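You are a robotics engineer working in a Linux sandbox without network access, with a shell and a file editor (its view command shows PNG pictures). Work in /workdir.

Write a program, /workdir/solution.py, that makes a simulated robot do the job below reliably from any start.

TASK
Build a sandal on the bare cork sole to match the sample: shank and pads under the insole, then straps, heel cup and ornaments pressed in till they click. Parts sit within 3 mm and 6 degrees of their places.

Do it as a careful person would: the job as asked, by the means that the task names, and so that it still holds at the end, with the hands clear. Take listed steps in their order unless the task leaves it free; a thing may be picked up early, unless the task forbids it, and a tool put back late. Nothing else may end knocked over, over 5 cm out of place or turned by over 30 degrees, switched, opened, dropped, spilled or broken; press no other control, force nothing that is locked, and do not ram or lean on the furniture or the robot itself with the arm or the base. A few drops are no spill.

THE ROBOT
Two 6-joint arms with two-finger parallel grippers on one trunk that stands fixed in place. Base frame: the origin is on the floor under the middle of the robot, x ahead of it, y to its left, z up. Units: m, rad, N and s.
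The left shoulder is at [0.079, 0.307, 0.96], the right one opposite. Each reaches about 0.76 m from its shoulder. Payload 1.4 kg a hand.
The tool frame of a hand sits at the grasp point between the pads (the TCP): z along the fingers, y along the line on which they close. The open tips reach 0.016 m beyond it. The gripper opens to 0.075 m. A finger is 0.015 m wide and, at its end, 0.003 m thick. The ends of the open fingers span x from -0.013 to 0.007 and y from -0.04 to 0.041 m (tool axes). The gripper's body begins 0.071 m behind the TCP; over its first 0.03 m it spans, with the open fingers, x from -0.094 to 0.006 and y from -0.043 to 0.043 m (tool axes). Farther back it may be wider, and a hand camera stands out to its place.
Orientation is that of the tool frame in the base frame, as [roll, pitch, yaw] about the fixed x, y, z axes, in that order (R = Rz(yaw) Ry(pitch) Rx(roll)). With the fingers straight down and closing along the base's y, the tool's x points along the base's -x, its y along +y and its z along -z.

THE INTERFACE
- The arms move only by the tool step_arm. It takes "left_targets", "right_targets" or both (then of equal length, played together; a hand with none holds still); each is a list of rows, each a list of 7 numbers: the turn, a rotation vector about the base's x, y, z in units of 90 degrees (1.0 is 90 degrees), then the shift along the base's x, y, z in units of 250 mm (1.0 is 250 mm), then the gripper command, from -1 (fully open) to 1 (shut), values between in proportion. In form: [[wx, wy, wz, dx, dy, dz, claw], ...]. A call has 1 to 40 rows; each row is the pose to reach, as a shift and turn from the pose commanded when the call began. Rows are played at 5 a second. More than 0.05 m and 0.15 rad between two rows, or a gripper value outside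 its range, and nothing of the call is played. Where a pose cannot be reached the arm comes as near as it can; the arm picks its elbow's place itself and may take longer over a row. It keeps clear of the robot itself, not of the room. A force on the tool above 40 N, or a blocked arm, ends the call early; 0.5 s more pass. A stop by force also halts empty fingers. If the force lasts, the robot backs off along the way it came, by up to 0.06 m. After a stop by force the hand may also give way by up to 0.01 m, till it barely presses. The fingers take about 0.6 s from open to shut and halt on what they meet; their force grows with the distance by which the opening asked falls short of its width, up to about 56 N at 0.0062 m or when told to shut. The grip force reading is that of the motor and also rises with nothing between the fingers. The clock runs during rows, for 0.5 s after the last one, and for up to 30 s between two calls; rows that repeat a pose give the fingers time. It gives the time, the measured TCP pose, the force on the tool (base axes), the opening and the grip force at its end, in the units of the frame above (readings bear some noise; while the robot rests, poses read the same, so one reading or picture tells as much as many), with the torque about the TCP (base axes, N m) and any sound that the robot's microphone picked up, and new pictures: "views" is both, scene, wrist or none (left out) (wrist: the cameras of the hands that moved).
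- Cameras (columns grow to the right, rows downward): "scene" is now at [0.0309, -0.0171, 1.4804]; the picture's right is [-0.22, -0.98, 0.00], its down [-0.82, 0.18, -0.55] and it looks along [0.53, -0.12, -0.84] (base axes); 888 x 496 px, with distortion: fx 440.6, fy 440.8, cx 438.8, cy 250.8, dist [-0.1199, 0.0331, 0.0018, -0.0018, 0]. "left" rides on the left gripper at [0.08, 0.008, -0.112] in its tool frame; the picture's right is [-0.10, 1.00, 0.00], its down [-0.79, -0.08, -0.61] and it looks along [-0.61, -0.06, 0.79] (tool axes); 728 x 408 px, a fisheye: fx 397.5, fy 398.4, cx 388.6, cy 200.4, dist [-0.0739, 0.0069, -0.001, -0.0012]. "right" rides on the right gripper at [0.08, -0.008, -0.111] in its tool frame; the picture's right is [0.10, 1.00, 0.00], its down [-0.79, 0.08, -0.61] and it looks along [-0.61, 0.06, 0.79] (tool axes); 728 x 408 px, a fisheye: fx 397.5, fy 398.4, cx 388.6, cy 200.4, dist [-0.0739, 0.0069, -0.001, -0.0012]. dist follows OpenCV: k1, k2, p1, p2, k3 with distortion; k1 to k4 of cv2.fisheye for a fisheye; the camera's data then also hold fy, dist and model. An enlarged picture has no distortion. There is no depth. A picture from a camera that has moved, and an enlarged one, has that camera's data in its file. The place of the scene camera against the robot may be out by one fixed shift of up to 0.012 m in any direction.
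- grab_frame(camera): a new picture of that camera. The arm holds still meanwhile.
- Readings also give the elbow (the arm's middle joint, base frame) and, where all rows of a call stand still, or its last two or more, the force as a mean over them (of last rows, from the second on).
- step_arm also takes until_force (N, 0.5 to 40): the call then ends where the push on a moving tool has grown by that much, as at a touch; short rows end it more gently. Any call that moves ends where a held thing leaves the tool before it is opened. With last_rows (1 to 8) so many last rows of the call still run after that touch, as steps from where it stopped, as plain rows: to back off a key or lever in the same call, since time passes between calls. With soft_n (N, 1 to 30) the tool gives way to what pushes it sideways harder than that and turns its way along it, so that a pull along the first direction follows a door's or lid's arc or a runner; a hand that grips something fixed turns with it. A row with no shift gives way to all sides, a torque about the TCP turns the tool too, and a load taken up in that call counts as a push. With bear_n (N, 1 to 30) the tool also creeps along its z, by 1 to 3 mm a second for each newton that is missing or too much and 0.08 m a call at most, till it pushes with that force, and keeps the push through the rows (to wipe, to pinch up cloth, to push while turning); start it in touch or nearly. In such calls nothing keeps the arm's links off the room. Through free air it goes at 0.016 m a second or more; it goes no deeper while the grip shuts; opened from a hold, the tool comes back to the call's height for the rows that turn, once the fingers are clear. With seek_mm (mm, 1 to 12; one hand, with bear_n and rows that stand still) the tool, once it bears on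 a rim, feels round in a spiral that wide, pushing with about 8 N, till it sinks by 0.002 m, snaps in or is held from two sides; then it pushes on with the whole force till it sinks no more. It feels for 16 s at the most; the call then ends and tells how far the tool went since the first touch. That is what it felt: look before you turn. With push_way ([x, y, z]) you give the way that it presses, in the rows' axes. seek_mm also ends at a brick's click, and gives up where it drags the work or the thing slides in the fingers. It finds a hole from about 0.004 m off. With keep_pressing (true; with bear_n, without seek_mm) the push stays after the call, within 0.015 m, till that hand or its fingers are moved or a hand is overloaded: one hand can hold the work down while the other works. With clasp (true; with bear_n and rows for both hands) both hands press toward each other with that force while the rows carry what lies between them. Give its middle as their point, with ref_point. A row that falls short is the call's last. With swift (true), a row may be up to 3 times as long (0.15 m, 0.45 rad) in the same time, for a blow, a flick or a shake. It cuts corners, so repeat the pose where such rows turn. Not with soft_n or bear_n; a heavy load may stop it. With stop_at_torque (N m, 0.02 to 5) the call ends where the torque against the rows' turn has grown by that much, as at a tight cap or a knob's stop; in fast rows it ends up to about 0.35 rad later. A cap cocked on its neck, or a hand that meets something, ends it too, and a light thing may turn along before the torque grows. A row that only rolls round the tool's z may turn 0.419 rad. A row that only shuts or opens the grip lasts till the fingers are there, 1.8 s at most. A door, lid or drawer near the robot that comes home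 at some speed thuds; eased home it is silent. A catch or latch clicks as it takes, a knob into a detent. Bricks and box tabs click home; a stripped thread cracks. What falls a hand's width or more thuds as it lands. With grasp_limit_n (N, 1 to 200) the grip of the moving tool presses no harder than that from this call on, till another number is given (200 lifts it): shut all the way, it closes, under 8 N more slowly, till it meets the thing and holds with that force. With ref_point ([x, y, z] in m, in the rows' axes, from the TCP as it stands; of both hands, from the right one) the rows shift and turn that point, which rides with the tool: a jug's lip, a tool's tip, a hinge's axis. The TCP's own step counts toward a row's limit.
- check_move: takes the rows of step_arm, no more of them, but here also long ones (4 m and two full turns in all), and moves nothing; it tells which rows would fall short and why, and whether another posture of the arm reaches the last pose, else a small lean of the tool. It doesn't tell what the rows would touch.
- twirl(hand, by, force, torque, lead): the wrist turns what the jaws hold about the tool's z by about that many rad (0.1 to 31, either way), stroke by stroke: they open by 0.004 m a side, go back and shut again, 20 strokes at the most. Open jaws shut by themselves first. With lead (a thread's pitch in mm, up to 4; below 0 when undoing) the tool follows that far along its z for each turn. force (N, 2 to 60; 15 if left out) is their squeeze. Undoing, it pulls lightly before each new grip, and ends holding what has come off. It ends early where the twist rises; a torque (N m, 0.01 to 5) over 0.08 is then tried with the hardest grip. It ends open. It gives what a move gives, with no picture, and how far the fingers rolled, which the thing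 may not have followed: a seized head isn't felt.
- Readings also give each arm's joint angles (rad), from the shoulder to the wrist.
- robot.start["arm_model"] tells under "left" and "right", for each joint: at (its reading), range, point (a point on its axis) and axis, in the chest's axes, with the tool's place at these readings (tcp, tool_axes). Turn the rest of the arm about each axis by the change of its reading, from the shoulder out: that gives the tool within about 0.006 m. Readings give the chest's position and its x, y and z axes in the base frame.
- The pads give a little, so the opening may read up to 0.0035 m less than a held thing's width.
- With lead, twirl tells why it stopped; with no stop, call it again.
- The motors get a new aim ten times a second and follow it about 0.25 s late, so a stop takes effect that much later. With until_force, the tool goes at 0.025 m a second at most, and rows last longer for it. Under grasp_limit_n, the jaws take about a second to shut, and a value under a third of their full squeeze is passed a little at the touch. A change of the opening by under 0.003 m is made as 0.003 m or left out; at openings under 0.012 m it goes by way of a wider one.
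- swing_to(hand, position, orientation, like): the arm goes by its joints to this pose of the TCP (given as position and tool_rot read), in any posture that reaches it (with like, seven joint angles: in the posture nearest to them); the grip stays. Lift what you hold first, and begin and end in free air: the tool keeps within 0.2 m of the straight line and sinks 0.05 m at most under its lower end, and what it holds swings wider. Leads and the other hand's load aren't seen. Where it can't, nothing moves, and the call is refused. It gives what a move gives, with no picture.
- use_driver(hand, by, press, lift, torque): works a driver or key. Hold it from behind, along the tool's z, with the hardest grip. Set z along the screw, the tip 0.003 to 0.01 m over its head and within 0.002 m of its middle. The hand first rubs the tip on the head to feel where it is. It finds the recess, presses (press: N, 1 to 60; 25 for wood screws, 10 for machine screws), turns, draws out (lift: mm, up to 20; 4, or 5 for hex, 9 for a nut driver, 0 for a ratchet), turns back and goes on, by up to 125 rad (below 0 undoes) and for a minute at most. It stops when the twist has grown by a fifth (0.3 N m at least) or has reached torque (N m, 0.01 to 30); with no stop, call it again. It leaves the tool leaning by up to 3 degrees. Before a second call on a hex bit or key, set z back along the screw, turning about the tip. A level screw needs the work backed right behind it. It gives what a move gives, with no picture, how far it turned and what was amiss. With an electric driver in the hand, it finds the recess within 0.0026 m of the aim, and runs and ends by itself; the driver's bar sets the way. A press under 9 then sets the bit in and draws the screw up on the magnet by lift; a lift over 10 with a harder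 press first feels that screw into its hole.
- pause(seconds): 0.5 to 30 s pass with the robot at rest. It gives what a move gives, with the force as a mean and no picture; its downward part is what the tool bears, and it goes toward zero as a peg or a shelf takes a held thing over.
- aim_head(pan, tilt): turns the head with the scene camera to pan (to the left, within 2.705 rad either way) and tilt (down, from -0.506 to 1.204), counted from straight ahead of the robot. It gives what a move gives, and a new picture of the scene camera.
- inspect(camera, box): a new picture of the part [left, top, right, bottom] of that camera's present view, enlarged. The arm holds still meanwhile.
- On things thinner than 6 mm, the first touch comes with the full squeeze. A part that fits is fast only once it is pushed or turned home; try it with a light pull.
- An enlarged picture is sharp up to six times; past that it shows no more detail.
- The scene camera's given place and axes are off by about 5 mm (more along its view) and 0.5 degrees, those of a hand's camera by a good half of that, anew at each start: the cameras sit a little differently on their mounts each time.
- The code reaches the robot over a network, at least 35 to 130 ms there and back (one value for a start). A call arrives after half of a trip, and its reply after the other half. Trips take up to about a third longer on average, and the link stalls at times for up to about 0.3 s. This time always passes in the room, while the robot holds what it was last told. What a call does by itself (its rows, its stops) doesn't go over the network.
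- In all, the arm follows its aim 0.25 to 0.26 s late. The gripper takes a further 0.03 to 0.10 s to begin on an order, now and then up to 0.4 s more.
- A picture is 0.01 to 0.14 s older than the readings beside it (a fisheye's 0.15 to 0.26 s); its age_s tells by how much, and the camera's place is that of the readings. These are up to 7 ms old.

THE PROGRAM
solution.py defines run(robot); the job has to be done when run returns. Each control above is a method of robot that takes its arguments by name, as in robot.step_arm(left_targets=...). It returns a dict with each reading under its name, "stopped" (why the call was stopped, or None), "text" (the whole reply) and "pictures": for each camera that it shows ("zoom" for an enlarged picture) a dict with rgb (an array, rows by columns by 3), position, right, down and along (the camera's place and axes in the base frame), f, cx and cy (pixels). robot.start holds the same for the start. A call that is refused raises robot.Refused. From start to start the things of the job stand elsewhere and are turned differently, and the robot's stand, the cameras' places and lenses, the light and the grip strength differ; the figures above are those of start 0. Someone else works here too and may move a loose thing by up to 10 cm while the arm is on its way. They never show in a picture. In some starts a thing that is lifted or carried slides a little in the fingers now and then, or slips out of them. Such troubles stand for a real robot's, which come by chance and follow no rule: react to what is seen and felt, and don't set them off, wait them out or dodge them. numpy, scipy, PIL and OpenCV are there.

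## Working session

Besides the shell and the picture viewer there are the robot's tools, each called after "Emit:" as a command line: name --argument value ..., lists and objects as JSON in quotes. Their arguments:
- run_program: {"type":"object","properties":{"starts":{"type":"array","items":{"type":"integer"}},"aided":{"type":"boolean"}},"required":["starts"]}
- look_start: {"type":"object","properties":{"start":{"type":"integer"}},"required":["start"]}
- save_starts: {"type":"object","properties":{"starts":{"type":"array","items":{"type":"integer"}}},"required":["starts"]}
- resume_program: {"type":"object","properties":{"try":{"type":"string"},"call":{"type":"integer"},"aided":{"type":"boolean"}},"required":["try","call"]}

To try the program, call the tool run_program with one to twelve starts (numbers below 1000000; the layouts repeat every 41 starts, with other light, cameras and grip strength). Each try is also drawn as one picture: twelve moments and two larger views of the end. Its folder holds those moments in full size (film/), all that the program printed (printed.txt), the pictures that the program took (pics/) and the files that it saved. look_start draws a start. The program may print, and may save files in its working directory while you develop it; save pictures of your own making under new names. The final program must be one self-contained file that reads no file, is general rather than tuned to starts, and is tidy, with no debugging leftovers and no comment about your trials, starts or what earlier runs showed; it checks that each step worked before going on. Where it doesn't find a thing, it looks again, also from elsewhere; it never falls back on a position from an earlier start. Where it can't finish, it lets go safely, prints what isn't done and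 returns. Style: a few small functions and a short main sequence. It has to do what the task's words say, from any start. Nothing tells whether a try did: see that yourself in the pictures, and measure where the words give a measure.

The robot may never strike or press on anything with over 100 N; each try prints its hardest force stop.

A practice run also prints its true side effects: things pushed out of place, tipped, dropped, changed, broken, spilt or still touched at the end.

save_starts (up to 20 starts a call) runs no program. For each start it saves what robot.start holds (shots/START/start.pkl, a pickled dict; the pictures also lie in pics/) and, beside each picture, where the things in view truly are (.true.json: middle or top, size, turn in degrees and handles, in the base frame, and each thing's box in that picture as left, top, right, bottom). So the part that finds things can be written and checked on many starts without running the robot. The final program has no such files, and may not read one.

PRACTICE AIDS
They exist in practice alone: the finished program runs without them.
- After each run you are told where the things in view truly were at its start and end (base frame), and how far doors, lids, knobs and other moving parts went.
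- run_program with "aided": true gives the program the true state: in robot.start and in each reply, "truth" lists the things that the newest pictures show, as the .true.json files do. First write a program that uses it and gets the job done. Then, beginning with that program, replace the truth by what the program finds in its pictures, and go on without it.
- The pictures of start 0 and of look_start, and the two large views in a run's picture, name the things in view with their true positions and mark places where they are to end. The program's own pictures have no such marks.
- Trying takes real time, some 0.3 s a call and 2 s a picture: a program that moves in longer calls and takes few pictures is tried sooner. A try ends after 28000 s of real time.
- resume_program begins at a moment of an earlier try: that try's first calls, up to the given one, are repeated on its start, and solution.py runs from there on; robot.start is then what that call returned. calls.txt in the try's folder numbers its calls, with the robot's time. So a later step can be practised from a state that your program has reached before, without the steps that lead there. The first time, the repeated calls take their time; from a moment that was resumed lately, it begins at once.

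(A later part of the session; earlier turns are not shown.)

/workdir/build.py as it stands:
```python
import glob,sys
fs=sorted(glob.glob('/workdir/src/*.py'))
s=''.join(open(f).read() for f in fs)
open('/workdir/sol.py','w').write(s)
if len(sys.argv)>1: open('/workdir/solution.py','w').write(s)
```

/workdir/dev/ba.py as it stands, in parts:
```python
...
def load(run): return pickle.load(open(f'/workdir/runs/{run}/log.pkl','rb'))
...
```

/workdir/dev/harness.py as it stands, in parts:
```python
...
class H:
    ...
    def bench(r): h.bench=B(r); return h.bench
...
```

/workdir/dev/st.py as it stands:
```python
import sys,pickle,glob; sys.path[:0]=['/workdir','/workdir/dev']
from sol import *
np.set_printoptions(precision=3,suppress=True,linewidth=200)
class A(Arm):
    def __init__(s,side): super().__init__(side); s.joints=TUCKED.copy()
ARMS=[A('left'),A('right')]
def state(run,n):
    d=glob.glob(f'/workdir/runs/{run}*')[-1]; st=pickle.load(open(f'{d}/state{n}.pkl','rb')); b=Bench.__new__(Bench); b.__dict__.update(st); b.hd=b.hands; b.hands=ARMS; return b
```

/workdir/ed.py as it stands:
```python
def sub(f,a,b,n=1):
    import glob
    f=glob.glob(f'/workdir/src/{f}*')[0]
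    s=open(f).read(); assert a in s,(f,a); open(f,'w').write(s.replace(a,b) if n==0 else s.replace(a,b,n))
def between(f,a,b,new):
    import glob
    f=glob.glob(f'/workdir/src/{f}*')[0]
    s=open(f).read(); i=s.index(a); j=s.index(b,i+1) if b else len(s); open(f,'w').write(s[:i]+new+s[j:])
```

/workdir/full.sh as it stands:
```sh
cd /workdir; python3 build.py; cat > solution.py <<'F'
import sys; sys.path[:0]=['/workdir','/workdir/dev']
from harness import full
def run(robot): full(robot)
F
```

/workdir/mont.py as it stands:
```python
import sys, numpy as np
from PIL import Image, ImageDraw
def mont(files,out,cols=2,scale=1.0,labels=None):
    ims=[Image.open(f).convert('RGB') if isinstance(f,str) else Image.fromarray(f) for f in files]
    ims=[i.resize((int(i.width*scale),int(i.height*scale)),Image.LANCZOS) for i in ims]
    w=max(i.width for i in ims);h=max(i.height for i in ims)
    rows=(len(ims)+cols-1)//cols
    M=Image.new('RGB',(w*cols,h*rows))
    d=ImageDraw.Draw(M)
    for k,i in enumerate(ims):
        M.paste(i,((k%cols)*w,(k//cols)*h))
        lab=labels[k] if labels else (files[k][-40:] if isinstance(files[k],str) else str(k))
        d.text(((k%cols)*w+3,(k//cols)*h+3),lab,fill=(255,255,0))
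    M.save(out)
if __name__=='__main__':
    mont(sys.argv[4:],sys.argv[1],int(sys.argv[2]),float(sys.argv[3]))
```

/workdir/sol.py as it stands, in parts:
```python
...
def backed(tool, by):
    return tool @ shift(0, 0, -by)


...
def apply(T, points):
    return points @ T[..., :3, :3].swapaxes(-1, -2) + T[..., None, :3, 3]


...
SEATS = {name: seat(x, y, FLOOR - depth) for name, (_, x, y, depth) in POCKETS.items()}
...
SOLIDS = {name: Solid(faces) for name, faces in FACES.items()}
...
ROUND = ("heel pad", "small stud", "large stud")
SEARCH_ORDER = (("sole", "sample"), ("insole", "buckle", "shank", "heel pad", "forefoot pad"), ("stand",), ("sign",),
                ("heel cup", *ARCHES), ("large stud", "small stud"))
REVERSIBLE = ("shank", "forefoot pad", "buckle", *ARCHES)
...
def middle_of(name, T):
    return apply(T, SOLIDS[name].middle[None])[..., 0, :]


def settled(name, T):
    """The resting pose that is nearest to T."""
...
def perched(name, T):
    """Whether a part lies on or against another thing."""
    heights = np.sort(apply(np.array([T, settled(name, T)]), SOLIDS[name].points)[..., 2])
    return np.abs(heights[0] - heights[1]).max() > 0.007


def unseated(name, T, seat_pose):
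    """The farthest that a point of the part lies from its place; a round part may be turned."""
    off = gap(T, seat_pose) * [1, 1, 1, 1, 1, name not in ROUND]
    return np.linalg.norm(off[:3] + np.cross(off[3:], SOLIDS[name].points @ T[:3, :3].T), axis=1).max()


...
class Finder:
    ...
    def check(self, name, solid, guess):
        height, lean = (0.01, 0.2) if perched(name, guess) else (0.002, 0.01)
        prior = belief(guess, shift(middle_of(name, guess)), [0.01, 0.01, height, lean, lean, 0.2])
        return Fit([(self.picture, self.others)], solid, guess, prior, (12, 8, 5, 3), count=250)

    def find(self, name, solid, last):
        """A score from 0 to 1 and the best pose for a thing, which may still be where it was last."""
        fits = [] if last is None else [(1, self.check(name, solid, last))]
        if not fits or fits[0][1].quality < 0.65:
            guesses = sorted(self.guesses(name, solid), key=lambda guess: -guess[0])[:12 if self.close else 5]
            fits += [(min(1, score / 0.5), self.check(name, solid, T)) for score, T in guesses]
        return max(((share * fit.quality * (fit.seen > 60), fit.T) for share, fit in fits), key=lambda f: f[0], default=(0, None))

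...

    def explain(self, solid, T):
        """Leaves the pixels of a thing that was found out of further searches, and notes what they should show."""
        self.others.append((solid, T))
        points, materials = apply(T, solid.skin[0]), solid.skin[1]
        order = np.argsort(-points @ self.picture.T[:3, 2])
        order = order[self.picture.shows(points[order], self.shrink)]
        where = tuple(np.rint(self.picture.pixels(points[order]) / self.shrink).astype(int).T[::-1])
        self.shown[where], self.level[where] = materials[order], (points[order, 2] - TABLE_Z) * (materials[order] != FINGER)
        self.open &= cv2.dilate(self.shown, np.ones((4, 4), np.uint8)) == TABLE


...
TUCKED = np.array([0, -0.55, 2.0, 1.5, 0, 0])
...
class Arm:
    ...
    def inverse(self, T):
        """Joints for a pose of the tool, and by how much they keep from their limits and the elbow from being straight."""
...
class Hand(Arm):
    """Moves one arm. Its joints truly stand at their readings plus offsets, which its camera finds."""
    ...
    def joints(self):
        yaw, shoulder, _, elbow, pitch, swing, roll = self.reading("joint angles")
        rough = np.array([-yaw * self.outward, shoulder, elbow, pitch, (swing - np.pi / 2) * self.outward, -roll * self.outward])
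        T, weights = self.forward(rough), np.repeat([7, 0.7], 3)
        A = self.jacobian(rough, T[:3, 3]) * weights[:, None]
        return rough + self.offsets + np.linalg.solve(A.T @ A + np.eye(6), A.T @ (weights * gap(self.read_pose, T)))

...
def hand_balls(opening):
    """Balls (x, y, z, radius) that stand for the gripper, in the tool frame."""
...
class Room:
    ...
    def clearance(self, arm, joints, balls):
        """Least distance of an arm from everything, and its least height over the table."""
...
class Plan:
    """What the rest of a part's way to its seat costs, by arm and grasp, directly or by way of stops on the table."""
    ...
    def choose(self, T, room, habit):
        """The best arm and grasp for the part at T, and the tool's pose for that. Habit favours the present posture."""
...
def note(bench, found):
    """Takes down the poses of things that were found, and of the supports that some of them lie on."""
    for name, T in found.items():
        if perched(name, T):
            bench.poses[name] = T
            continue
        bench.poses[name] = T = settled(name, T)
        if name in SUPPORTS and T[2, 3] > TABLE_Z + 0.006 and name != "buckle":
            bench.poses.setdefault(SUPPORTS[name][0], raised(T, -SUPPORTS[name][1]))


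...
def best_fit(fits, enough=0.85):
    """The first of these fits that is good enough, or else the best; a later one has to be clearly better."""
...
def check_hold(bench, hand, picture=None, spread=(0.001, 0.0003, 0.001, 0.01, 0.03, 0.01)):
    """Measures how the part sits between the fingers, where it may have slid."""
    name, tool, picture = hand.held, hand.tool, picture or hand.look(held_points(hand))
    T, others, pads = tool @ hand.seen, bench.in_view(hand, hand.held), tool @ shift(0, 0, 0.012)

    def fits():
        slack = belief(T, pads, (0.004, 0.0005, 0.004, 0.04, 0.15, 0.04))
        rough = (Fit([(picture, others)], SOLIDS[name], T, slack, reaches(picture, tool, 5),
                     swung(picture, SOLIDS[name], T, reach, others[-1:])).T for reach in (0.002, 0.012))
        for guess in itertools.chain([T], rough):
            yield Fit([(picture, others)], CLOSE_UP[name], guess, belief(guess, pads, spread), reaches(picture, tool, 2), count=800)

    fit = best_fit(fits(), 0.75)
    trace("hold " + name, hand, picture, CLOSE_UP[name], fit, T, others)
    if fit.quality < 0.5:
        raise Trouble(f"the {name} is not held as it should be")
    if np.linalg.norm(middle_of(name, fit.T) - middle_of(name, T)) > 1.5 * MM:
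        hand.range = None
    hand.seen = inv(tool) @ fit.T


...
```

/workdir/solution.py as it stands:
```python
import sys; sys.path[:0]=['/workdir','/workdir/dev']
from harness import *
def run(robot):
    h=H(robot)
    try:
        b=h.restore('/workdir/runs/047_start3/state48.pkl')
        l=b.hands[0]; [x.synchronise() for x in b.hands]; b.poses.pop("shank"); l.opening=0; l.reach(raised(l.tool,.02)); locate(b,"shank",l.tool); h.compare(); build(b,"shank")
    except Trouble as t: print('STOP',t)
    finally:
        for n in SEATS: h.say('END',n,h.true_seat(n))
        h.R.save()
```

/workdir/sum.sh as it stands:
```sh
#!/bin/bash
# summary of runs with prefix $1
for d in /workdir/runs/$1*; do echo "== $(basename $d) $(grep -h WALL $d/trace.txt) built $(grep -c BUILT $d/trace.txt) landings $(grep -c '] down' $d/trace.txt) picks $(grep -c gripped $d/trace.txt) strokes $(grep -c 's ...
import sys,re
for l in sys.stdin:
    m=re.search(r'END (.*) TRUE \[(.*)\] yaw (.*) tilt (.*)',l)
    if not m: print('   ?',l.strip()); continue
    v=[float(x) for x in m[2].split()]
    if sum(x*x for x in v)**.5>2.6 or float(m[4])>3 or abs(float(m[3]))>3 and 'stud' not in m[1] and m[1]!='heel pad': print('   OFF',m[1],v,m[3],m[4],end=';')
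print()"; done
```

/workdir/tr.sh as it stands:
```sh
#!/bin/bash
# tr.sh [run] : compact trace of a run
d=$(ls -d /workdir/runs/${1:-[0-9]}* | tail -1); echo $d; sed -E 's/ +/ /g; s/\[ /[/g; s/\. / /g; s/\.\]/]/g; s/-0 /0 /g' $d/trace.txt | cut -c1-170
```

View /workdir/v/m.png

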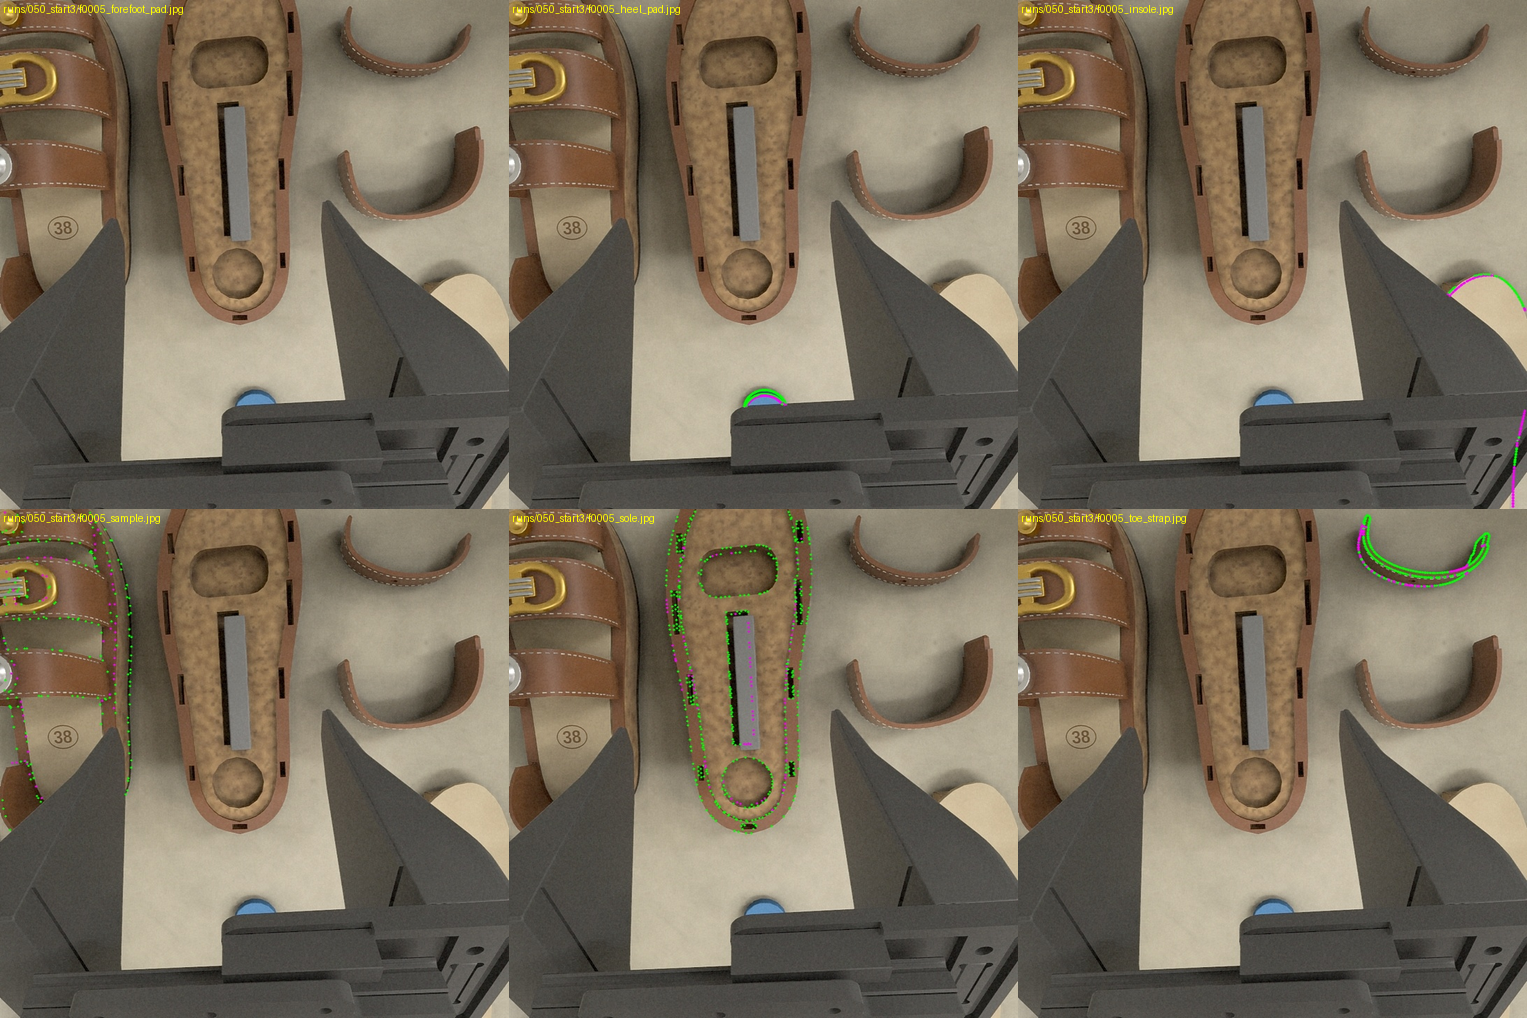

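```bash
cd /workdir; ./full.sh
```

```text
(no output)
```

Emit:
run_program --starts '[4,5,6,7]' --aided true

```text
start 4: the program ran to its end; ended at 469 s after 203 calls; force stops 0; side effects: none; picture: runs/051_start4/film.png
truly, at the start (base frame, m): cork sole middle [0.468, 0.121, 0.757], turned -179.0 degrees; shoe shank middle [0.535, 0.368, 0.755], turned -179.0 degrees; heel pad middle [0.629, 0.344, 0.744], turned 153.0 degrees; forefoot pad middle [0.362, 0.176, 0.744], turned -10.0 degrees; leather insole middle [0.36, 0.393, 0.756], turned 176.0 degrees; heel cup middle [0.5, -0.072, 0.763], turned -67.0 degrees; toe strap middle [0.367, -0.145, 0.749], turned 89.0 degrees; wide strap middle [0.342, 0.011, 0.757], turned 39.0 degrees; instep strap middle [0.647, -0.28, 0.753], turned -4.0 degrees; small dome stud middle [0.418, -0.058, 0.747], turned -82.0 degrees; sandal buckle middle [0.548, -0.251, 0.762], turned -157.0 degrees; large dome stud middle [0.4, -0.24, 0.747], turned 87.0 degrees; vacuum flask middle [0.4, -0.67, 1.086], turned 0.0 degrees; insole rest middle [0.361, 0.394, 0.747], turned -94.0 degrees; finished sandal middle [0.59, 0.118, 0.795], turned -179.0 degrees; ornament stand middle [0.513, -0.265, 0.749], turned -67.0 degrees
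truly, at the end (base frame, m): cork sole middle [0.468, 0.121, 0.757], turned -179.0 degrees; shoe shank middle [0.469, 0.137, 0.768], turned -179.0 degrees; heel pad middle [0.629, 0.344, 0.744], turned 153.0 degrees; forefoot pad middle [0.362, 0.176, 0.744], turned -10.0 degrees; leather insole middle [0.36, 0.393, 0.756], turned 176.0 degrees; heel cup middle [0.5, -0.072, 0.763], turned -67.0 degrees; toe strap middle [0.367, -0.145, 0.749], turned 89.0 degrees; wide strap middle [0.342, 0.011, 0.757], turned 39.0 degrees; instep strap middle [0.647, -0.28, 0.753], turned -4.0 degrees; small dome stud middle [0.418, -0.058, 0.747], turned -82.0 degrees; sandal buckle middle [0.548, -0.251, 0.762], turned -157.0 degrees; large dome stud middle [0.4, -0.24, 0.747], turned 87.0 degrees; vacuum flask middle [0.4, -0.67, 1.086], turned 0.0 degrees; flask cup middle [0.4, -0.67, 1.192], turned 0.0 degrees
heel pad: no hand can get at the heel pad
heel pad: no hand can get at the heel pad
heel pad: no hand can get at the heel pad
heel pad: no hand can get at the heel pad
heel pad: no hand can get at the heel pad
heel pad: no hand can get at the heel pad
heel pad: no hand can get at the heel pad
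heel pad: no hand can get at the heel pad
Stopped: the heel pad could not be fitted. Not fitted: heel pad, forefoot pad, insole, toe strap, wide strap, instep strap, heel cup, small stud, buckle, large stud.

start 5: the program ran to its end; ended at 1171 s after 703 calls; force stops 0; side effects: none; picture: runs/051_start5/film.png
truly, at the start (base frame, m): cork sole middle [0.469, -0.091, 0.757], turned -180.0 degrees; shoe shank middle [0.462, 0.169, 0.755], turned -174.0 degrees; heel pad middle [0.553, 0.22, 0.744], turned -76.0 degrees; forefoot pad middle [0.371, 0.332, 0.744], turned 178.0 degrees; leather insole middle [0.36, 0.187, 0.756], turned 175.0 degrees; heel cup middle [0.56, -0.279, 0.763], turned 119.0 degrees; toe strap middle [0.368, -0.093, 0.749], turned -60.0 degrees; wide strap middle [0.494, -0.562, 0.757], turned 99.0 degrees; instep strap middle [0.416, -0.358, 0.753], turned 154.0 degrees; small dome stud middle [0.334, -0.505, 0.747], turned -56.0 degrees; sandal buckle middle [0.633, -0.394, 0.762], turned 179.0 degrees; large dome stud middle [0.323, -0.469, 0.747], turned -7.0 degrees; insole rest middle [0.361, 0.188, 0.747], turned -95.0 degrees; shank block middle [0.462, 0.169, 0.746], turned -84.0 degrees; finished sandal middle [0.606, 0.017, 0.795], turned -178.0 degrees; ornament stand middle [0.595, -0.394, 0.749], turned -91.0 degrees
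truly, at the end (base frame, m): cork sole middle [0.469, -0.091, 0.757], turned -180.0 degrees; shoe shank middle [0.471, -0.073, 0.768], turned -180.0 degrees; forefoot pad middle [0.468, -0.144, 0.766], turned 180.0 degrees; leather insole middle [0.469, -0.09, 0.773], turned -180.0 degrees; heel cup middle [0.47, 0.009, 0.793], turned 180.0 degrees; toe strap middle [0.467, -0.165, 0.782], turned 0.0 degrees; wide strap middle [0.471, -0.121, 0.791], turned 180.0 degrees; instep strap middle [0.471, -0.069, 0.802], turned 180.0 degrees; small dome stud middle [0.467, -0.165, 0.802], turned 22.0 degrees; sandal buckle middle [0.471, -0.121, 0.818], turned 179.0 degrees; large dome stud middle [0.471, -0.069, 0.842], turned 99.0 degrees; insole rest middle [0.361, 0.188, 0.747], turned -95.0 degrees
wide strap: the wide strap cannot be lined up
wide strap: it slipped out of the fingers

start 6: the program ran to its end; ended at 690 s after 362 calls; force stops 0; side effects: none; picture: runs/051_start6/film.png
truly, at the start (base frame, m): cork sole middle [0.48, 0.275, 0.757], turned -178.0 degrees; shoe shank middle [0.511, 0.541, 0.755], turned -153.0 degrees; heel pad middle [0.357, 0.368, 0.744], turned 175.0 degrees; forefoot pad middle [0.373, 0.425, 0.744], turned -1.0 degrees; leather insole middle [0.364, 0.585, 0.756], turned -173.0 degrees; heel cup middle [0.381, 0.234, 0.763], turned 89.0 degrees; toe strap middle [0.554, -0.221, 0.749], turned -86.0 degrees; wide strap middle [0.559, 0.023, 0.757], turned -83.0 degrees; instep strap middle [0.317, -0.178, 0.753], turned -97.0 degrees; small dome stud middle [0.532, -0.15, 0.747], turned 81.0 degrees; sandal buckle middle [0.455, 0.003, 0.762], turned 178.0 degrees; large dome stud middle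 [0.391, -0.146, 0.747], turned -155.0 degrees; vacuum flask middle [0.4, -0.52, 1.086], turned 0.0 degrees; mug middle [0.36, -0.68, 1.007], turned 150.0 degrees; ornament stand middle [0.417, 0.004, 0.749], turned -92.0 degrees; top tool chest drawer middle [0.367, -0.75, 0.872], slid to 0.0 (shut 0.0, open 0.375)
truly, at the end (base frame, m): cork sole middle [0.479, 0.275, 0.757], turned -178.0 degrees; shoe shank middle [0.48, 0.292, 0.768], turned -178.0 degrees; heel pad middle [0.477, 0.365, 0.766], turned -178.0 degrees; forefoot pad middle [0.48, 0.221, 0.766], turned 3.0 degrees; leather insole middle [0.48, 0.275, 0.773], turned -178.0 degrees; heel cup middle [0.381, 0.234, 0.763], turned 89.0 degrees; toe strap middle [0.479, 0.201, 0.782], turned -178.0 degrees; wide strap middle [0.482, 0.245, 0.791], turned 2.0 degrees; instep strap middle [0.317, -0.178, 0.753], turned -97.0 degrees; small dome stud middle [0.532, -0.15, 0.747], turned 81.0 degrees; sandal buckle middle [0.455, 0.003, 0.762], turned 178.0 degrees; large dome stud middle [0.391, -0.146, 0.747], turned -155.0 degrees; vacuum flask middle [0.4, -0.52, 1.086], turned 0.0 degrees; flask cup middle [0.4, -0.52, 1.192], turned 0.0 degrees; mug middle [0.36, -0.68, 1.007], turned 150.0 degrees; insole rest middle [0.364, 0.586, 0.747], turned -83.0 degrees
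truly, parts that move: top tool chest drawer slides from 0 (shut) to 375 (open) mm: 0 at the start, 0 to 0 on the way, 0 at the end; second tool chest drawer slides from 0 (shut) to 375 (open) mm: 0 at the start, 0 to 0 on the way, 0 at the end
toe strap: the toe strap is not where it was
instep strap: there is no clear way
instep strap: there is no clear way
instep strap: there is no clear way
instep strap: there is no clear way
instep strap: there is no clear way
instep strap: there is no clear way
instep strap: there is no clear way
instep strap: there is no clear way
Stopped: the instep strap could not be fitted. Not fitted: instep strap, heel cup, small stud, buckle, large stud.

start 7: the program ran to its end; ended at 377 s after 157 calls; force stops 0; side effects: none; picture: runs/051_start7/film.png
truly, at the start (base frame, m): cork sole middle [0.476, 0.107, 0.757], turned -178.0 degrees; shoe shank middle [0.553, 0.379, 0.755], turned -177.0 degrees; heel pad middle [0.627, 0.329, 0.744], turned 88.0 degrees; forefoot pad middle [0.304, 0.172, 0.744], turned 118.0 degrees; leather insole middle [0.352, 0.347, 0.756], turned -180.0 degrees; heel cup middle [0.307, -0.165, 0.763], turned -61.0 degrees; toe strap middle [0.372, 0.03, 0.749], turned 75.0 degrees; wide strap middle [0.587, -0.372, 0.757], turned -69.0 degrees; instep strap middle [0.446, -0.422, 0.753], turned -94.0 degrees; small dome stud middle [0.373, -0.052, 0.747], turned -19.0 degrees; sandal buckle middle [0.526, -0.252, 0.762], turned 170.0 degrees; large dome stud middle [0.431, -0.193, 0.747], turned -151.0 degrees; insole rest middle [0.353, 0.349, 0.747], turned -90.0 degrees; ornament stand middle [0.489, -0.246, 0.749], turned -100.0 degrees; shank block middle [0.553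, 0.379, 0.746], turned -87.0 degrees; sample sign middle [0.64, -0.155, 0.765], turned -90.0 degrees
truly, at the end (base frame, m): cork sole middle [0.476, 0.107, 0.757], turned -178.0 degrees; shoe shank middle [0.553, 0.379, 0.755], turned -177.0 degrees; heel pad middle [0.627, 0.329, 0.744], turned 88.0 degrees; forefoot pad middle [0.304, 0.172, 0.744], turned 118.0 degrees; leather insole middle [0.352, 0.347, 0.756], turned -180.0 degrees; heel cup middle [0.307, -0.165, 0.763], turned -61.0 degrees; toe strap middle [0.372, 0.03, 0.749], turned 75.0 degrees; wide strap middle [0.587, -0.372, 0.757], turned -69.0 degrees; instep strap middle [0.446, -0.422, 0.753], turned -94.0 degrees; small dome stud middle [0.373, -0.052, 0.747], turned -19.0 degrees; sandal buckle middle [0.526, -0.252, 0.762], turned 170.0 degrees; large dome stud middle [0.431, -0.193, 0.747], turned -151.0 degrees; vacuum flask middle [0.4, -0.72, 1.086], turned 0.0 degrees
shank: the shank is not where it was
shank: the shank is not where it was
shank: the shank is not where it was
shank: the shank is not where it was
shank: the shank is not where it was
shank: the shank is not where it was
shank: the shank is not where it was
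shank: the shank is not where it was
Stopped: the shank could not be fitted. Not fitted: shank, heel pad, forefoot pad, insole, toe strap, wide strap, instep strap, heel cup, small stud, buckle, large stud.
```

```bash
cd /workdir; ./sum.sh 051
```

```text
== 051_start4 [203] WALL 366 built 1 landings 3 picks 1 strokes 3
[159] TROUBLE no hand can get at the heel pad
[165] TROUBLE no hand can get at the heel pad
[171] TROUBLE no hand can get at the heel pad
[177] TROUBLE no hand can get at the heel pad
[183] TROUBLE no hand can get at the heel pad
[189] TROUBLE no hand can get at the heel pad
[195] TROUBLE no hand can get at the heel pad
[201] TROUBLE no hand can get at the heel pad
   OFF heel pad [161.9, 132.5, -22.6] -28.0 0;   OFF forefoot pad [-106.6, 109.1, -22.6] -11.0 0;   OFF insole [-108.0, 272.0, -17.1] -5.0 0;   OFF toe strap [-99.9, -191.8, -33.2] 88.0 90;   OFF wide strap [-128.1, -79.9, -34.1] 38.0 90;   OFF instep strap [177.4, -423.1, -49.2] -5.0 90;   OFF heel cup [32.9, -292.2, -30.1] -68.0 90;   OFF small stud [-48.9, -104.8, -54.6] -83.0 0;   OFF buckle [77.9, -341.9, -54.9] 22.0 0;   OFF large stud [-69.6, -383.1, -94.6] 86.0 0;
== 051_start5 [703] WALL 1005 built 11 landings 26 picks 19 strokes 0
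[377] TROUBLE the wide strap cannot be lined up

== 051_start6 [362] WALL 555 built 6 landings 9 picks 10 strokes 3
[233] TROUBLE the toe strap is not where it was
[340] TROUBLE there is no clear way
[344] TROUBLE there is no clear way
[347] TROUBLE there is no clear way
[350] TROUBLE there is no clear way
[353] TROUBLE there is no clear way
[356] TROUBLE there is no clear way
[359] TROUBLE there is no clear way
   OFF instep strap [-163.2, -475.2, -49.2] 81.0 90;   OFF heel cup [-95.3, -140.2, -30.1] 87.0 90;   OFF small stud [52.8, -350.8, -54.6] 79.0 0;   OFF buckle [-26.7, -242.0, -54.9] -4.0 0;   OFF large stud [-89.2, -443.2, -94.6] 23.0 0;
== 051_start7 [157] WALL 300 built 0 landings 0 picks 0 strokes 0
[77] TROUBLE the shank is not where it was
[82] TROUBLE the shank is not where it was
[88] TROUBLE the shank is not where it was
[104] TROUBLE the shank is not where it was
[123] TROUBLE the shank is not where it was
[130] TROUBLE the shank is not where it was
[148] TROUBLE the shank is not where it was
[155] TROUBLE the shank is not where it was
   OFF shank [76.0, 254.8, -13.1] 1.0 0;   OFF heel pad [153.5, 131.6, -22.6] 86.0 0;   OFF forefoot pad [-173.5, 119.1, -22.6] -64.0 0;   OFF insole [-124.0, 240.0, -17.1] -2.0 0;   OFF toe strap [-104.2, -2.8, -33.2] 73.0 90;   OFF wide strap [108.3, -449.0, -34.1] -71.0 90;   OFF instep strap [-31.2, -551.2, -49.2] 84.0 90;   OFF heel cup [-166.3, -371.2, -30.1] -63.0 90;   OFF small stud [-103.2, -84.8, -54.6] -21.0 0;   OFF buckle [47.3, -329.0, -54.9] -12.0 0;   OFF large stud [-46.2, -322.2, -94.6] 27.0 0;
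```

```bash
cd /workdir; grep -E "scan|CHECK|TROUBLE|down|unseated" runs/051_start4/trace.txt | cut -c1-170 | head -32; echo; grep -E "scan|CHECK|TROUBLE|\] shank" runs/051_start7/trace.txt | cut -c1-220 | head -30
```

```text
[48] CHECKPOINT calibrated t 107.7 wall 89
[50] scan [ 57. -33.  74.] {}
[52] scan [ 57.  -14.6  74. ] {}
[55] scan [ 37. -33.  74.] {}
[58] scan [ 37.  -14.6  74. ] {'toe strap': array([ 664., -271.,  749.])}
[62] scan [57.   3.8 74. ] {}
[64] scan [37.   3.8 74. ] {}
[67] scan [57.  22.2 74. ] {}
[69] scan [37.  22.2 74. ] {}
[71] scan [57.  40.6 74. ] {}
[74] scan [37.  40.6 74. ] {}
[77] scan [57. 59. 74.] {}
[79] scan [37. 59. 74.] {}
[100] down [ 1.8 -0.5  1.6  0.6  0.7 -0. ] TRUE [ 1.7 -5.2 -0.1] yaw 0.0 tilt 1
[111] down [ 1.  -0.5  1.2 -0.  -0.3  0.1] TRUE [ 0.7 -4.2 -0.1] yaw 0.0 tilt 2
[122] down [ 0.4 -0.3  1.1 -0.  -0.6 -0.1] TRUE [-0.3 -3.2 -0.1] yaw 0.0 tilt 2
[126] unseated 2.186573094208652
[137] unseated 6.793316359105952
[148] unseated 6.466420779886892
[157] unseated 0.6281539782963064
[157] CHECKPOINT shank t 339.6 wall 278
[159] TROUBLE no hand can get at the heel pad
[162] scan [62.6 36.9 74. ] {'heel pad': array([628., 369., 743.])}
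[165] TROUBLE no hand can get at the heel pad
[168] scan [62.6 36.9 74. ] {'heel pad': array([629., 369., 743.])}
[171] TROUBLE no hand can get at the heel pad
[174] scan [62.7 36.9 74. ] {'heel pad': array([628., 370., 743.])}
[177] TROUBLE no hand can get at the heel pad
[180] scan [62.6 36.9 74. ] {'heel pad': array([628., 371., 743.])}
[183] TROUBLE no hand can get at the heel pad
[186] scan [62.6 36.9 74. ] {'heel pad': array([629., 370., 743.])}
[189] TROUBLE no hand can get at the heel pad

[47] CHECKPOINT calibrated t 113.8 wall 99
[50] scan [ 54.8 -19.9  74. ] {'shank': array([ 634., -155.,  754.]), 'large stud': array([ 424., -194.,  745.])}
[52] scan [ 34.8 -19.9  74. ] {}
[55] scan [ 54.8 -38.3  74. ] {}
[57] scan [ 34.8 -38.3  74. ] {}
[60] shank r q 0.49 n 252 [ 6.   0.6  0.3 -0.  -0.1 -1.9]
[60] scan [54.8 -1.5 74. ] {}
[63] scan [34.8 -1.5 74. ] {}
[68] scan [54.8 16.9 74. ] {}
[70] scan [34.8 16.9 74. ] {'insole': array([341., 350., 753.])}
[73] scan [54.8 35.3 74. ] {'sign': array([348., 552., 765.])}
[77] shank r q 0.49 n 450 [ 0.2 -3.3  0.6 -0.  -0.1  0.4]
[77] TROUBLE the shank is not where it was
[80] scan [ 61.8 -15.5  74. ] {'shank': array([ 622., -157.,  778.])}
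[82] shank r q 0.53 n 389 [  1.8 -13.9   4.6  -1.   26.5  -2.5]
[82] TROUBLE the shank is not where it was
[84] scan [ 61.8 -15.6  74. ] {'shank': array([ 621., -159.,  779.])}
[86] shank r q 0.66 n 415 [  1.9 -11.1   5.5 -11.2  26.2  -6.8]
[88] shank r q 0.42 n 459 [-0.   1.1 -5.  -7.2  2.4  0.1]
[88] TROUBLE the shank is not where it was
[102] scan [ 54.8 -19.9  74. ] {'shank': array([ 633., -155.,  758.])}
[104] shank r q 0.48 n 462 [ 1.  -3.7  0.2 -0.  -0.1  0.3]
[104] TROUBLE the shank is not where it was
[107] scan [ 61.8 -15.5  74. ] {}
[121] scan [ 54.8 -19.9  74. ] {'shank': array([ 632., -154.,  758.])}
[123] shank r q 0.48 n 468 [ 1.1 -5.7  0.6 -0.  -0.1  0.3]
[123] TROUBLE the shank is not where it was
[126] scan [ 61.8 -15.4  74. ] {'shank': array([ 622., -158.,  778.])}
[128] shank r q 0.62 n 403 [  1.9 -13.    4.8  -8.5  27.   -5.5]
[130] shank r q 0.40 n 464 [-1.   0.  -3.5 -7.1  6.4  1.9]
```

```bash
cd /workdir; grep -E "calib|residuals|\] sole \[" runs/051_start4/trace.txt | cut -c1-420 | head -16; grep -E "residuals|\] sole \[" runs/048_start4/trace.txt | cut -c1-420;  awk -F'[][]' '$2>80 && $2<101' runs/051_start4/trace.txt | cut -c1-130; python3 mont.py v/m.png 2 1 runs/051_start4/f0100_sole.jpg $(ls runs/051_start4/f009*hold* | tail -1)
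```

```text
[18] calibration l q 0.95 n 716 [-20.4  -8.6   8.6  -0.5   0.9  -1.7]
[21] calibration l q 0.92 n 719 [ 3.7  7.3 -2.8  0.  -0.7  0.1]
[23] calibration l q 0.91 n 628 [-0.7  1.9  2.7  0.4  0.1 -0.2]
[25] calibration l q 0.93 n 610 [ 2.9 -1.4 -0.7  0.2  0.5  0.1]
[28] calibration l q 0.95 n 636 [-2.9  2.1  1.7  0.3 -0.2  0.2]
[30] calibration l q 0.87 n 591 [-2.1  0.4 -0.4 -0.1  1.  -0.1]
[35] calibration r q 0.93 n 674 [  0.5 -25.3   2.4  -3.2   2.6   3.2]
[38] calibration r q 0.91 n 639 [-5.  10.6 -2.   0.5  1.4  0.4]
[40] calibration r q 0.90 n 661 [-4.   3.4 -1.6  0.3  0.6  0.2]
[43] calibration r q 0.82 n 645 [ 7.2 -6.5 -0.3 -0.  -0.5 -0.4]
[45] calibration r q 0.78 n 623 [ 3.4 -0.6 -2.6  0.3  0.1  0. ]
[48] calibration r q 0.91 n 680 [-6.   1.4 -2.1  0.1  0.5  0.4]
[48] residuals [1.  0.9 0.9 0.6 0.9 0.9]
[48] sole [  5.   14.4 -10.3] insole [ 0.1 11.   0. ] forefo [ 1.1 12.8  0.5] heel p [-1.7 12.2  0.5] buckle [ 1.  17.   0.3] shank [-3.7 11.4  0. ] block [-3.7 11.4  0. ] stand [ 5.3 13.7  0. ] instep [ 5.5 14.5 -0. ] heel c [ 2.4 14.3  1.3] wide s [262.9 233.2   9.6] small  [ 0.7 15.   0.2] large  [269.6 414.6   0.2]
[48] CHECKPOINT calibrated t 107.7 wall 89
[46] residuals [1.2 0.9 0.7 0.8 0.5 0.9]
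[46] sole [ 6.8 11.7  0. ] sample [ 4.2 12.4 -0.6] insole [2.  8.4 0. ] forefo [ 2.9 10.1  0.5] heel p [0.2 9.6 0.5] buckle [ 2.8 14.4  0.3] shank [-1.9  8.8  0. ] block [-1.9  8.8  0. ] stand [ 7.2 11.1  0. ] instep [ 7.4 11.9 -0. ] wide s [ 4.4 11.4 -0. ] toe st [ 3.8 12.9 -0. ] heel c [ 4.2 11.7  1.3] small  [ 2.5 12.3  0.2]
[81] shank l q 0.91 n 500 [ 6.6  1.7 -5.3 -0.1 -0.  -0. ]
[81] heel pad l q 0.43 n 500 [-4.1 15.2 -2.8  0.   0.4 -1.1]
[81] wide strap l q 0.09 n 149 [-7.  -1.6 -0.1  0.  -0.  -0.9]
[83] shank l q 0.88 n 335 [-2.1 -1.6 -5.3  1.4  0.7 -0.1]
[84] at grasp [-1.2 -0.1 -3.   4.6  4.1 -0.6]
[85] at grasp [-1.6 -0.1  0.4 -2.8  7.   1.6]
[86] gripped shank 13.0 13.999999999985999 26.2
[88] hold shank l q 0.78 n 524 [ 0.1  0.   0.1 -2.6 -0.4  0.4]
[90] hold shank l q 0.80 n 522 [-0.   0.1  0.2  0.1  0.1 -0.1]
[90] sole l q 0.88 n 786 [ 0.7 -2.1  1.4 -0.  -0.3  0.1]
[90] aim [ -2.4  -1.2 -13.5   0.3   0.1   0.4] miss 4.9 tilt 1.1 TRUE [ 1.7 -2.2 12.9] yaw 0.0 tilt 1
[92] hold shank l q 0.91 n 524 [ 0.   1.1  0.7 -0.1  0.  -0. ]
[92] sole l q 0.85 n 794 [-0.3 -0.1  0.1 -0.  -0.  -0.1]
[92] aim [-0.9 -2.3 -4.3 -0.   0.2 -0.2] miss 3.2 tilt 0.6 TRUE [ 0.7 -2.2  2.9] yaw 0.0 tilt 2
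[94] hold shank l q 0.79 n 524 [ 0.  -0.1  0.7  1.   0.4 -0.1]
[94] sole l q 0.87 n 784 [ 0.2  1.2 -0.2 -0.1  0.2  0.2]
[94] aim [-4.   1.9 -6.1  0.   0.4  0.6] miss 2.0 tilt 0.8 TRUE [ 2.7 -6.2  4.9] yaw -1.0 tilt 1
[96] hold shank l q 0.78 n 524 [-0.  -0.3 -0.5 -0.3  0.4 -0. ]
[96] sole l q 0.88 n 756 [ 0.5 -0.2  0.1  0.  -0.2  0. ]
[96] aim [-1.  -0.1 -6.1 -0.2 -0.6 -0.1] miss 2.1 tilt 1.1 TRUE [ 0.7 -3.2  4.9] yaw 0.0 tilt 1
[98] hold shank l q 0.78 n 524 [-0.   0.6  0.8  0.5  0.1 -0. ]
[98] sole l q 0.87 n 806 [-0.2 -0.6  0.3  0.   0.  -0.1]
[98] aim [-3.   0.9 -6.2 -0.4 -0.3  0. ] miss 0.4 tilt 1.3 TRUE [ 2.7 -5.2  4.9] yaw 0.0 tilt 1
[100] sole l q 0.88 n 802 [-0.5 -0.2 -0.6 -0.1  0.2 -0. ]
[100] down [ 1.8 -0.5  1.6  0.6  0.7 -0. ] TRUE [ 1.7 -5.2 -0.1] yaw 0.0 tilt 1
```

View /workdir/v/m.png

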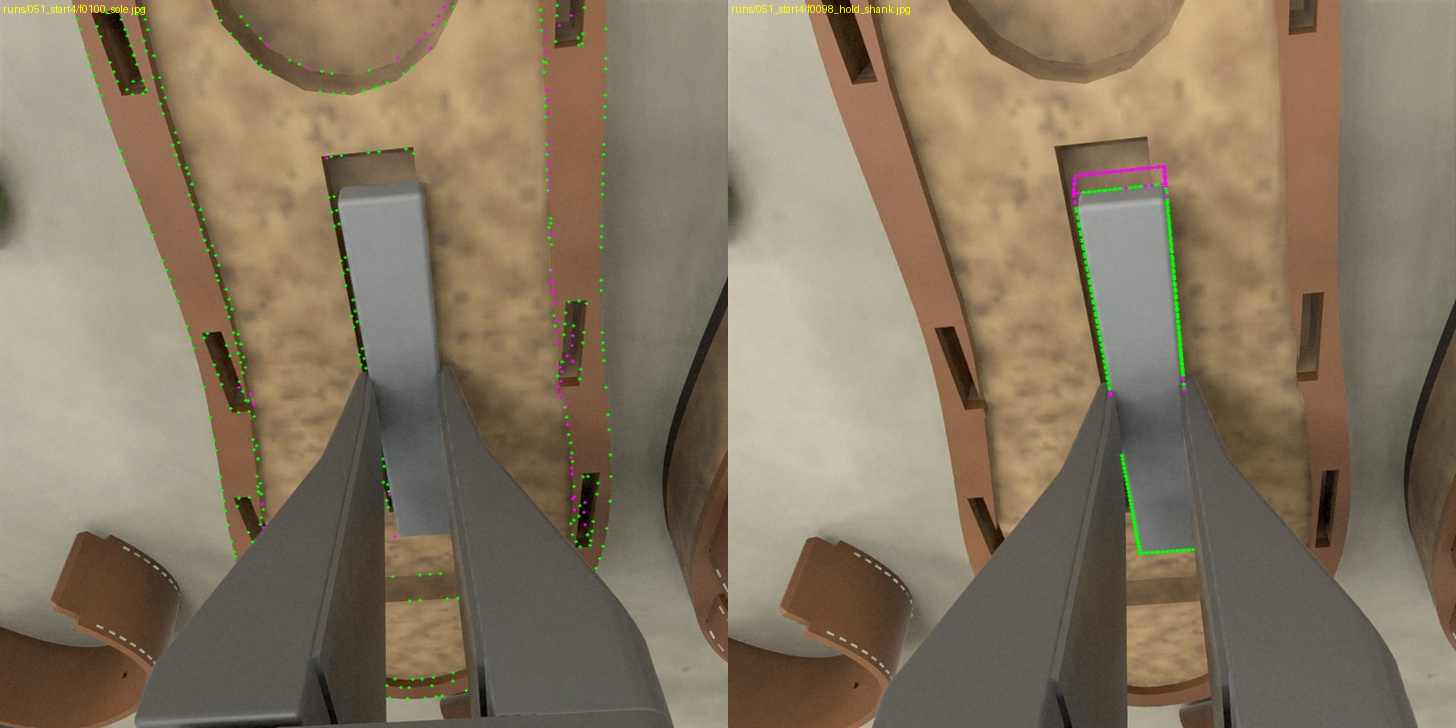

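```bash
cd /workdir; python3 - <<'E'
from ed import *
sub('40','''SEARCH_ORDER = (("sole", "sample"), ("insole", "buckle", "shank", "heel pad", "forefoot pad"), ("stand",), ("sign",),
''','''SEARCH_ORDER = (("sole",), ("sample",), ("insole", "buckle", "shank", "heel pad", "forefoot pad", "sign"), ("stand",),
''')
between('40','    def find(self','    def explain','''    def find(self, name, solid):
        """A score from 0 to 1 and the best pose for a thing."""
        guesses = sorted(self.guesses(name, solid), key=lambda guess: -guess[0])[:12 if self.close else 5]
        fits = [(min(1, score / 0.5), self.check(name, solid, T)) for score, T in guesses]
        return max(((share * fit.quality * (fit.seen > 60), fit.T) for share, fit in fits), key=lambda f: f[0], default=(0, None))

    def search(self, solids, last):
        """Poses of those things that the picture shows: first those that are where they were, then the large and plain."""
        fits = {name: self.check(name, solid, last[name]) for name, solid in solids.items() if name in last}
        poses = {name: fit.T for name, fit in fits.items() if fit.quality > 0.65}
        for name, T in poses.items():
            self.explain(solids[name], T)
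        for group in SEARCH_ORDER:
            found = {name: self.find(name, solids[name]) for name in group if name in solids and name not in poses}
            while found and max(score for score, _ in found.values()) > (0.58 if self.close else 0.4):
                name = max(found, key=lambda n: found[n][0])
                poses[name] = found.pop(name)[1]
                self.explain(solids[name], poses[name])
                for other, (_, T) in found.items():
                    if T is not None and np.linalg.norm(middle_of(other, T) - middle_of(name, poses[name])) < 0.05:
                        found[other] = self.find(other, solids[other])
            for name in set(found) & set(last) - set(SEATS):
                self.explain(solids[name], last[name])
        return poses

''')
sub('40','''    heights = np.sort(apply(np.array([T, settled(name, T)]), SOLIDS[name].points)[..., 2])
    return np.abs(heights[0] - heights[1]).max() > 0.007''','''    heights = np.sort(apply(np.array([T, settled(name, T)]), SOLIDS[name].points)[..., 2])
    return name in SEATS and np.abs(heights[0] - heights[1]).max() > 0.007''')
sub('70','''    for name, T in found.items():
        if name not in bench.poses or unseated(name, bench.correction @ T, bench.poses[name]) > 0.012:
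            note(bench, {name: bench.correction @ T})''','''    for name, T in found.items():
        T = settled(name, bench.correction @ T)
        if name not in bench.poses or unseated(name, T, bench.poses[name]) > 0.015:
            note(bench, {name: T})''')
sub('80','fit = best_fit(fits(), 0.75)','fit = best_fit(fits())')
E
python3 build.py; ./tr.sh 051_start6 | grep -E "CHECK|TROUBLE|instep|scan" | cut -c1-150 | tail -22 | head -14; cat > dev/hp.py <<'E'
# offline helper: a Hand-like object from a logged reading
from st import *
from unwrap import load,rgb
class FakeRig:
    def __init__(s,r): s.readings=r; s.snaps=0
def hands(b,L,n):
    r={}
    for e in L[:n+1]: r.update({k:v for k,v in e.items() if k!='pictures'})
    out=[]
    for d in b.hd:
        h=Hand.__new__(Hand); h.__dict__.update(d); h.rig=FakeRig(r); out.append(h)
    b.hands=out; return out
E
```

```text
[136] CHECKPOINT forefoot pad t 247.9 wall 217
[210] CHECKPOINT insole t 355.5 wall 319
[233] TROUBLE the toe strap is not where it was
[236] scan [41.1 8.8 74 ] {'toe strap': array([436., 78., 749])}
[293] CHECKPOINT toe strap t 525.9 wall 431
[340] CHECKPOINT wide strap t 602.7 wall 496
[340] TROUBLE there is no clear way
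[343] scan [35.9 -18.9 74 ] {'instep strap': array([301., -182., 750])}
[344] TROUBLE there is no clear way
[346] scan [33.9 -18.6 74 ] {'instep strap': array([303., -182., 748])}
[347] TROUBLE there is no clear way
[349] scan [34 -18.7 74 ] {'instep strap': array([303., -182., 748])}
[350] TROUBLE there is no clear way
[352] scan [34.1 -18.7 74 ] {'instep strap': array([303., -182., 748])}
```

```bash
cd /workdir/dev; python3 - <<'E'
from hp import *
import sol
b=state('051_start6',340); F,L=load('051_start6'); H=hands(b,L,340); n='instep strap'; print(b.table)
print([ (t['name'],t['centre']) for e in L[:30] for t in e.get('truth') or [] if 'table' in t['name'] or 'chest' in t['name']][:3])
pl=Plan(H,n,b.poses['sole']@SEATS[n],b.room(n)); h,g,tool=pl.choose(b.poses[n],b.room(n),1); print(h.side,tool,g.opening)
room=b.room()
for x in H:
    print(x.side,x.joints,room.clearance(x,x.joints[None],hand_balls(60)))
    p=TUCKED+[1.1*x.outward,0,0,0,0,0]; print('park',room.clearance(x,p[None],hand_balls(60)))
for by in(.09,.07,.05,.035,0):
    j,play=h.inverse(backed(tool,by)); print(by,j,play,room.clearance(h,j[None],hand_balls(60)))
E
```

```text
[[ 0.269 -0.342]
 [ 0.689  0.858]]
[('top tool chest drawer', [0.367, -0.75, 0.872]), ('top tool chest drawer', [0.367, -0.75, 0.872]), ('top tool chest drawer', [0.367, -0.75, 0.872])]
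left [[-0.627  0.082  0.775  0.34 ]
 [ 0.054  0.997 -0.062 -0.152]
 [-0.777  0.003 -0.629  0.771]
 [ 0.     0.     0.     1.   ]] 15
left [-0.131  0.697  1.383  0.912  0.017 -0.149] (array([0.027]), array([0.093]))
park (array([0.125]), array([0.272]))
right [-1.097 -0.555  2.003  1.498 -0.003 -0.   ] (array([0.025]), array([0.271]))
park (array([0.025]), array([0.272]))
0.09 [-1.328  0.755  1.539  0.474  0.828 -1.078] 0.37219280293596113 (array([-0.026]), array([0.07]))
0.07 [-1.296  0.791  1.535  0.41   0.816 -1.034] 0.40448295205869256 (array([-0.025]), array([0.058]))
0.05 [-1.264  0.83   1.523  0.352  0.803 -0.993] 0.43601734587743124 (array([-0.025]), array([0.045]))
0.035 [-1.241  0.861  1.51   0.313  0.793 -0.963] 0.4591512936908251 (array([-0.015]), array([0.036]))
0 [-1.189  0.941  1.463  0.233  0.769 -0.898] 0.5113409949009597 (array([0.016]), array([0.014]))
```

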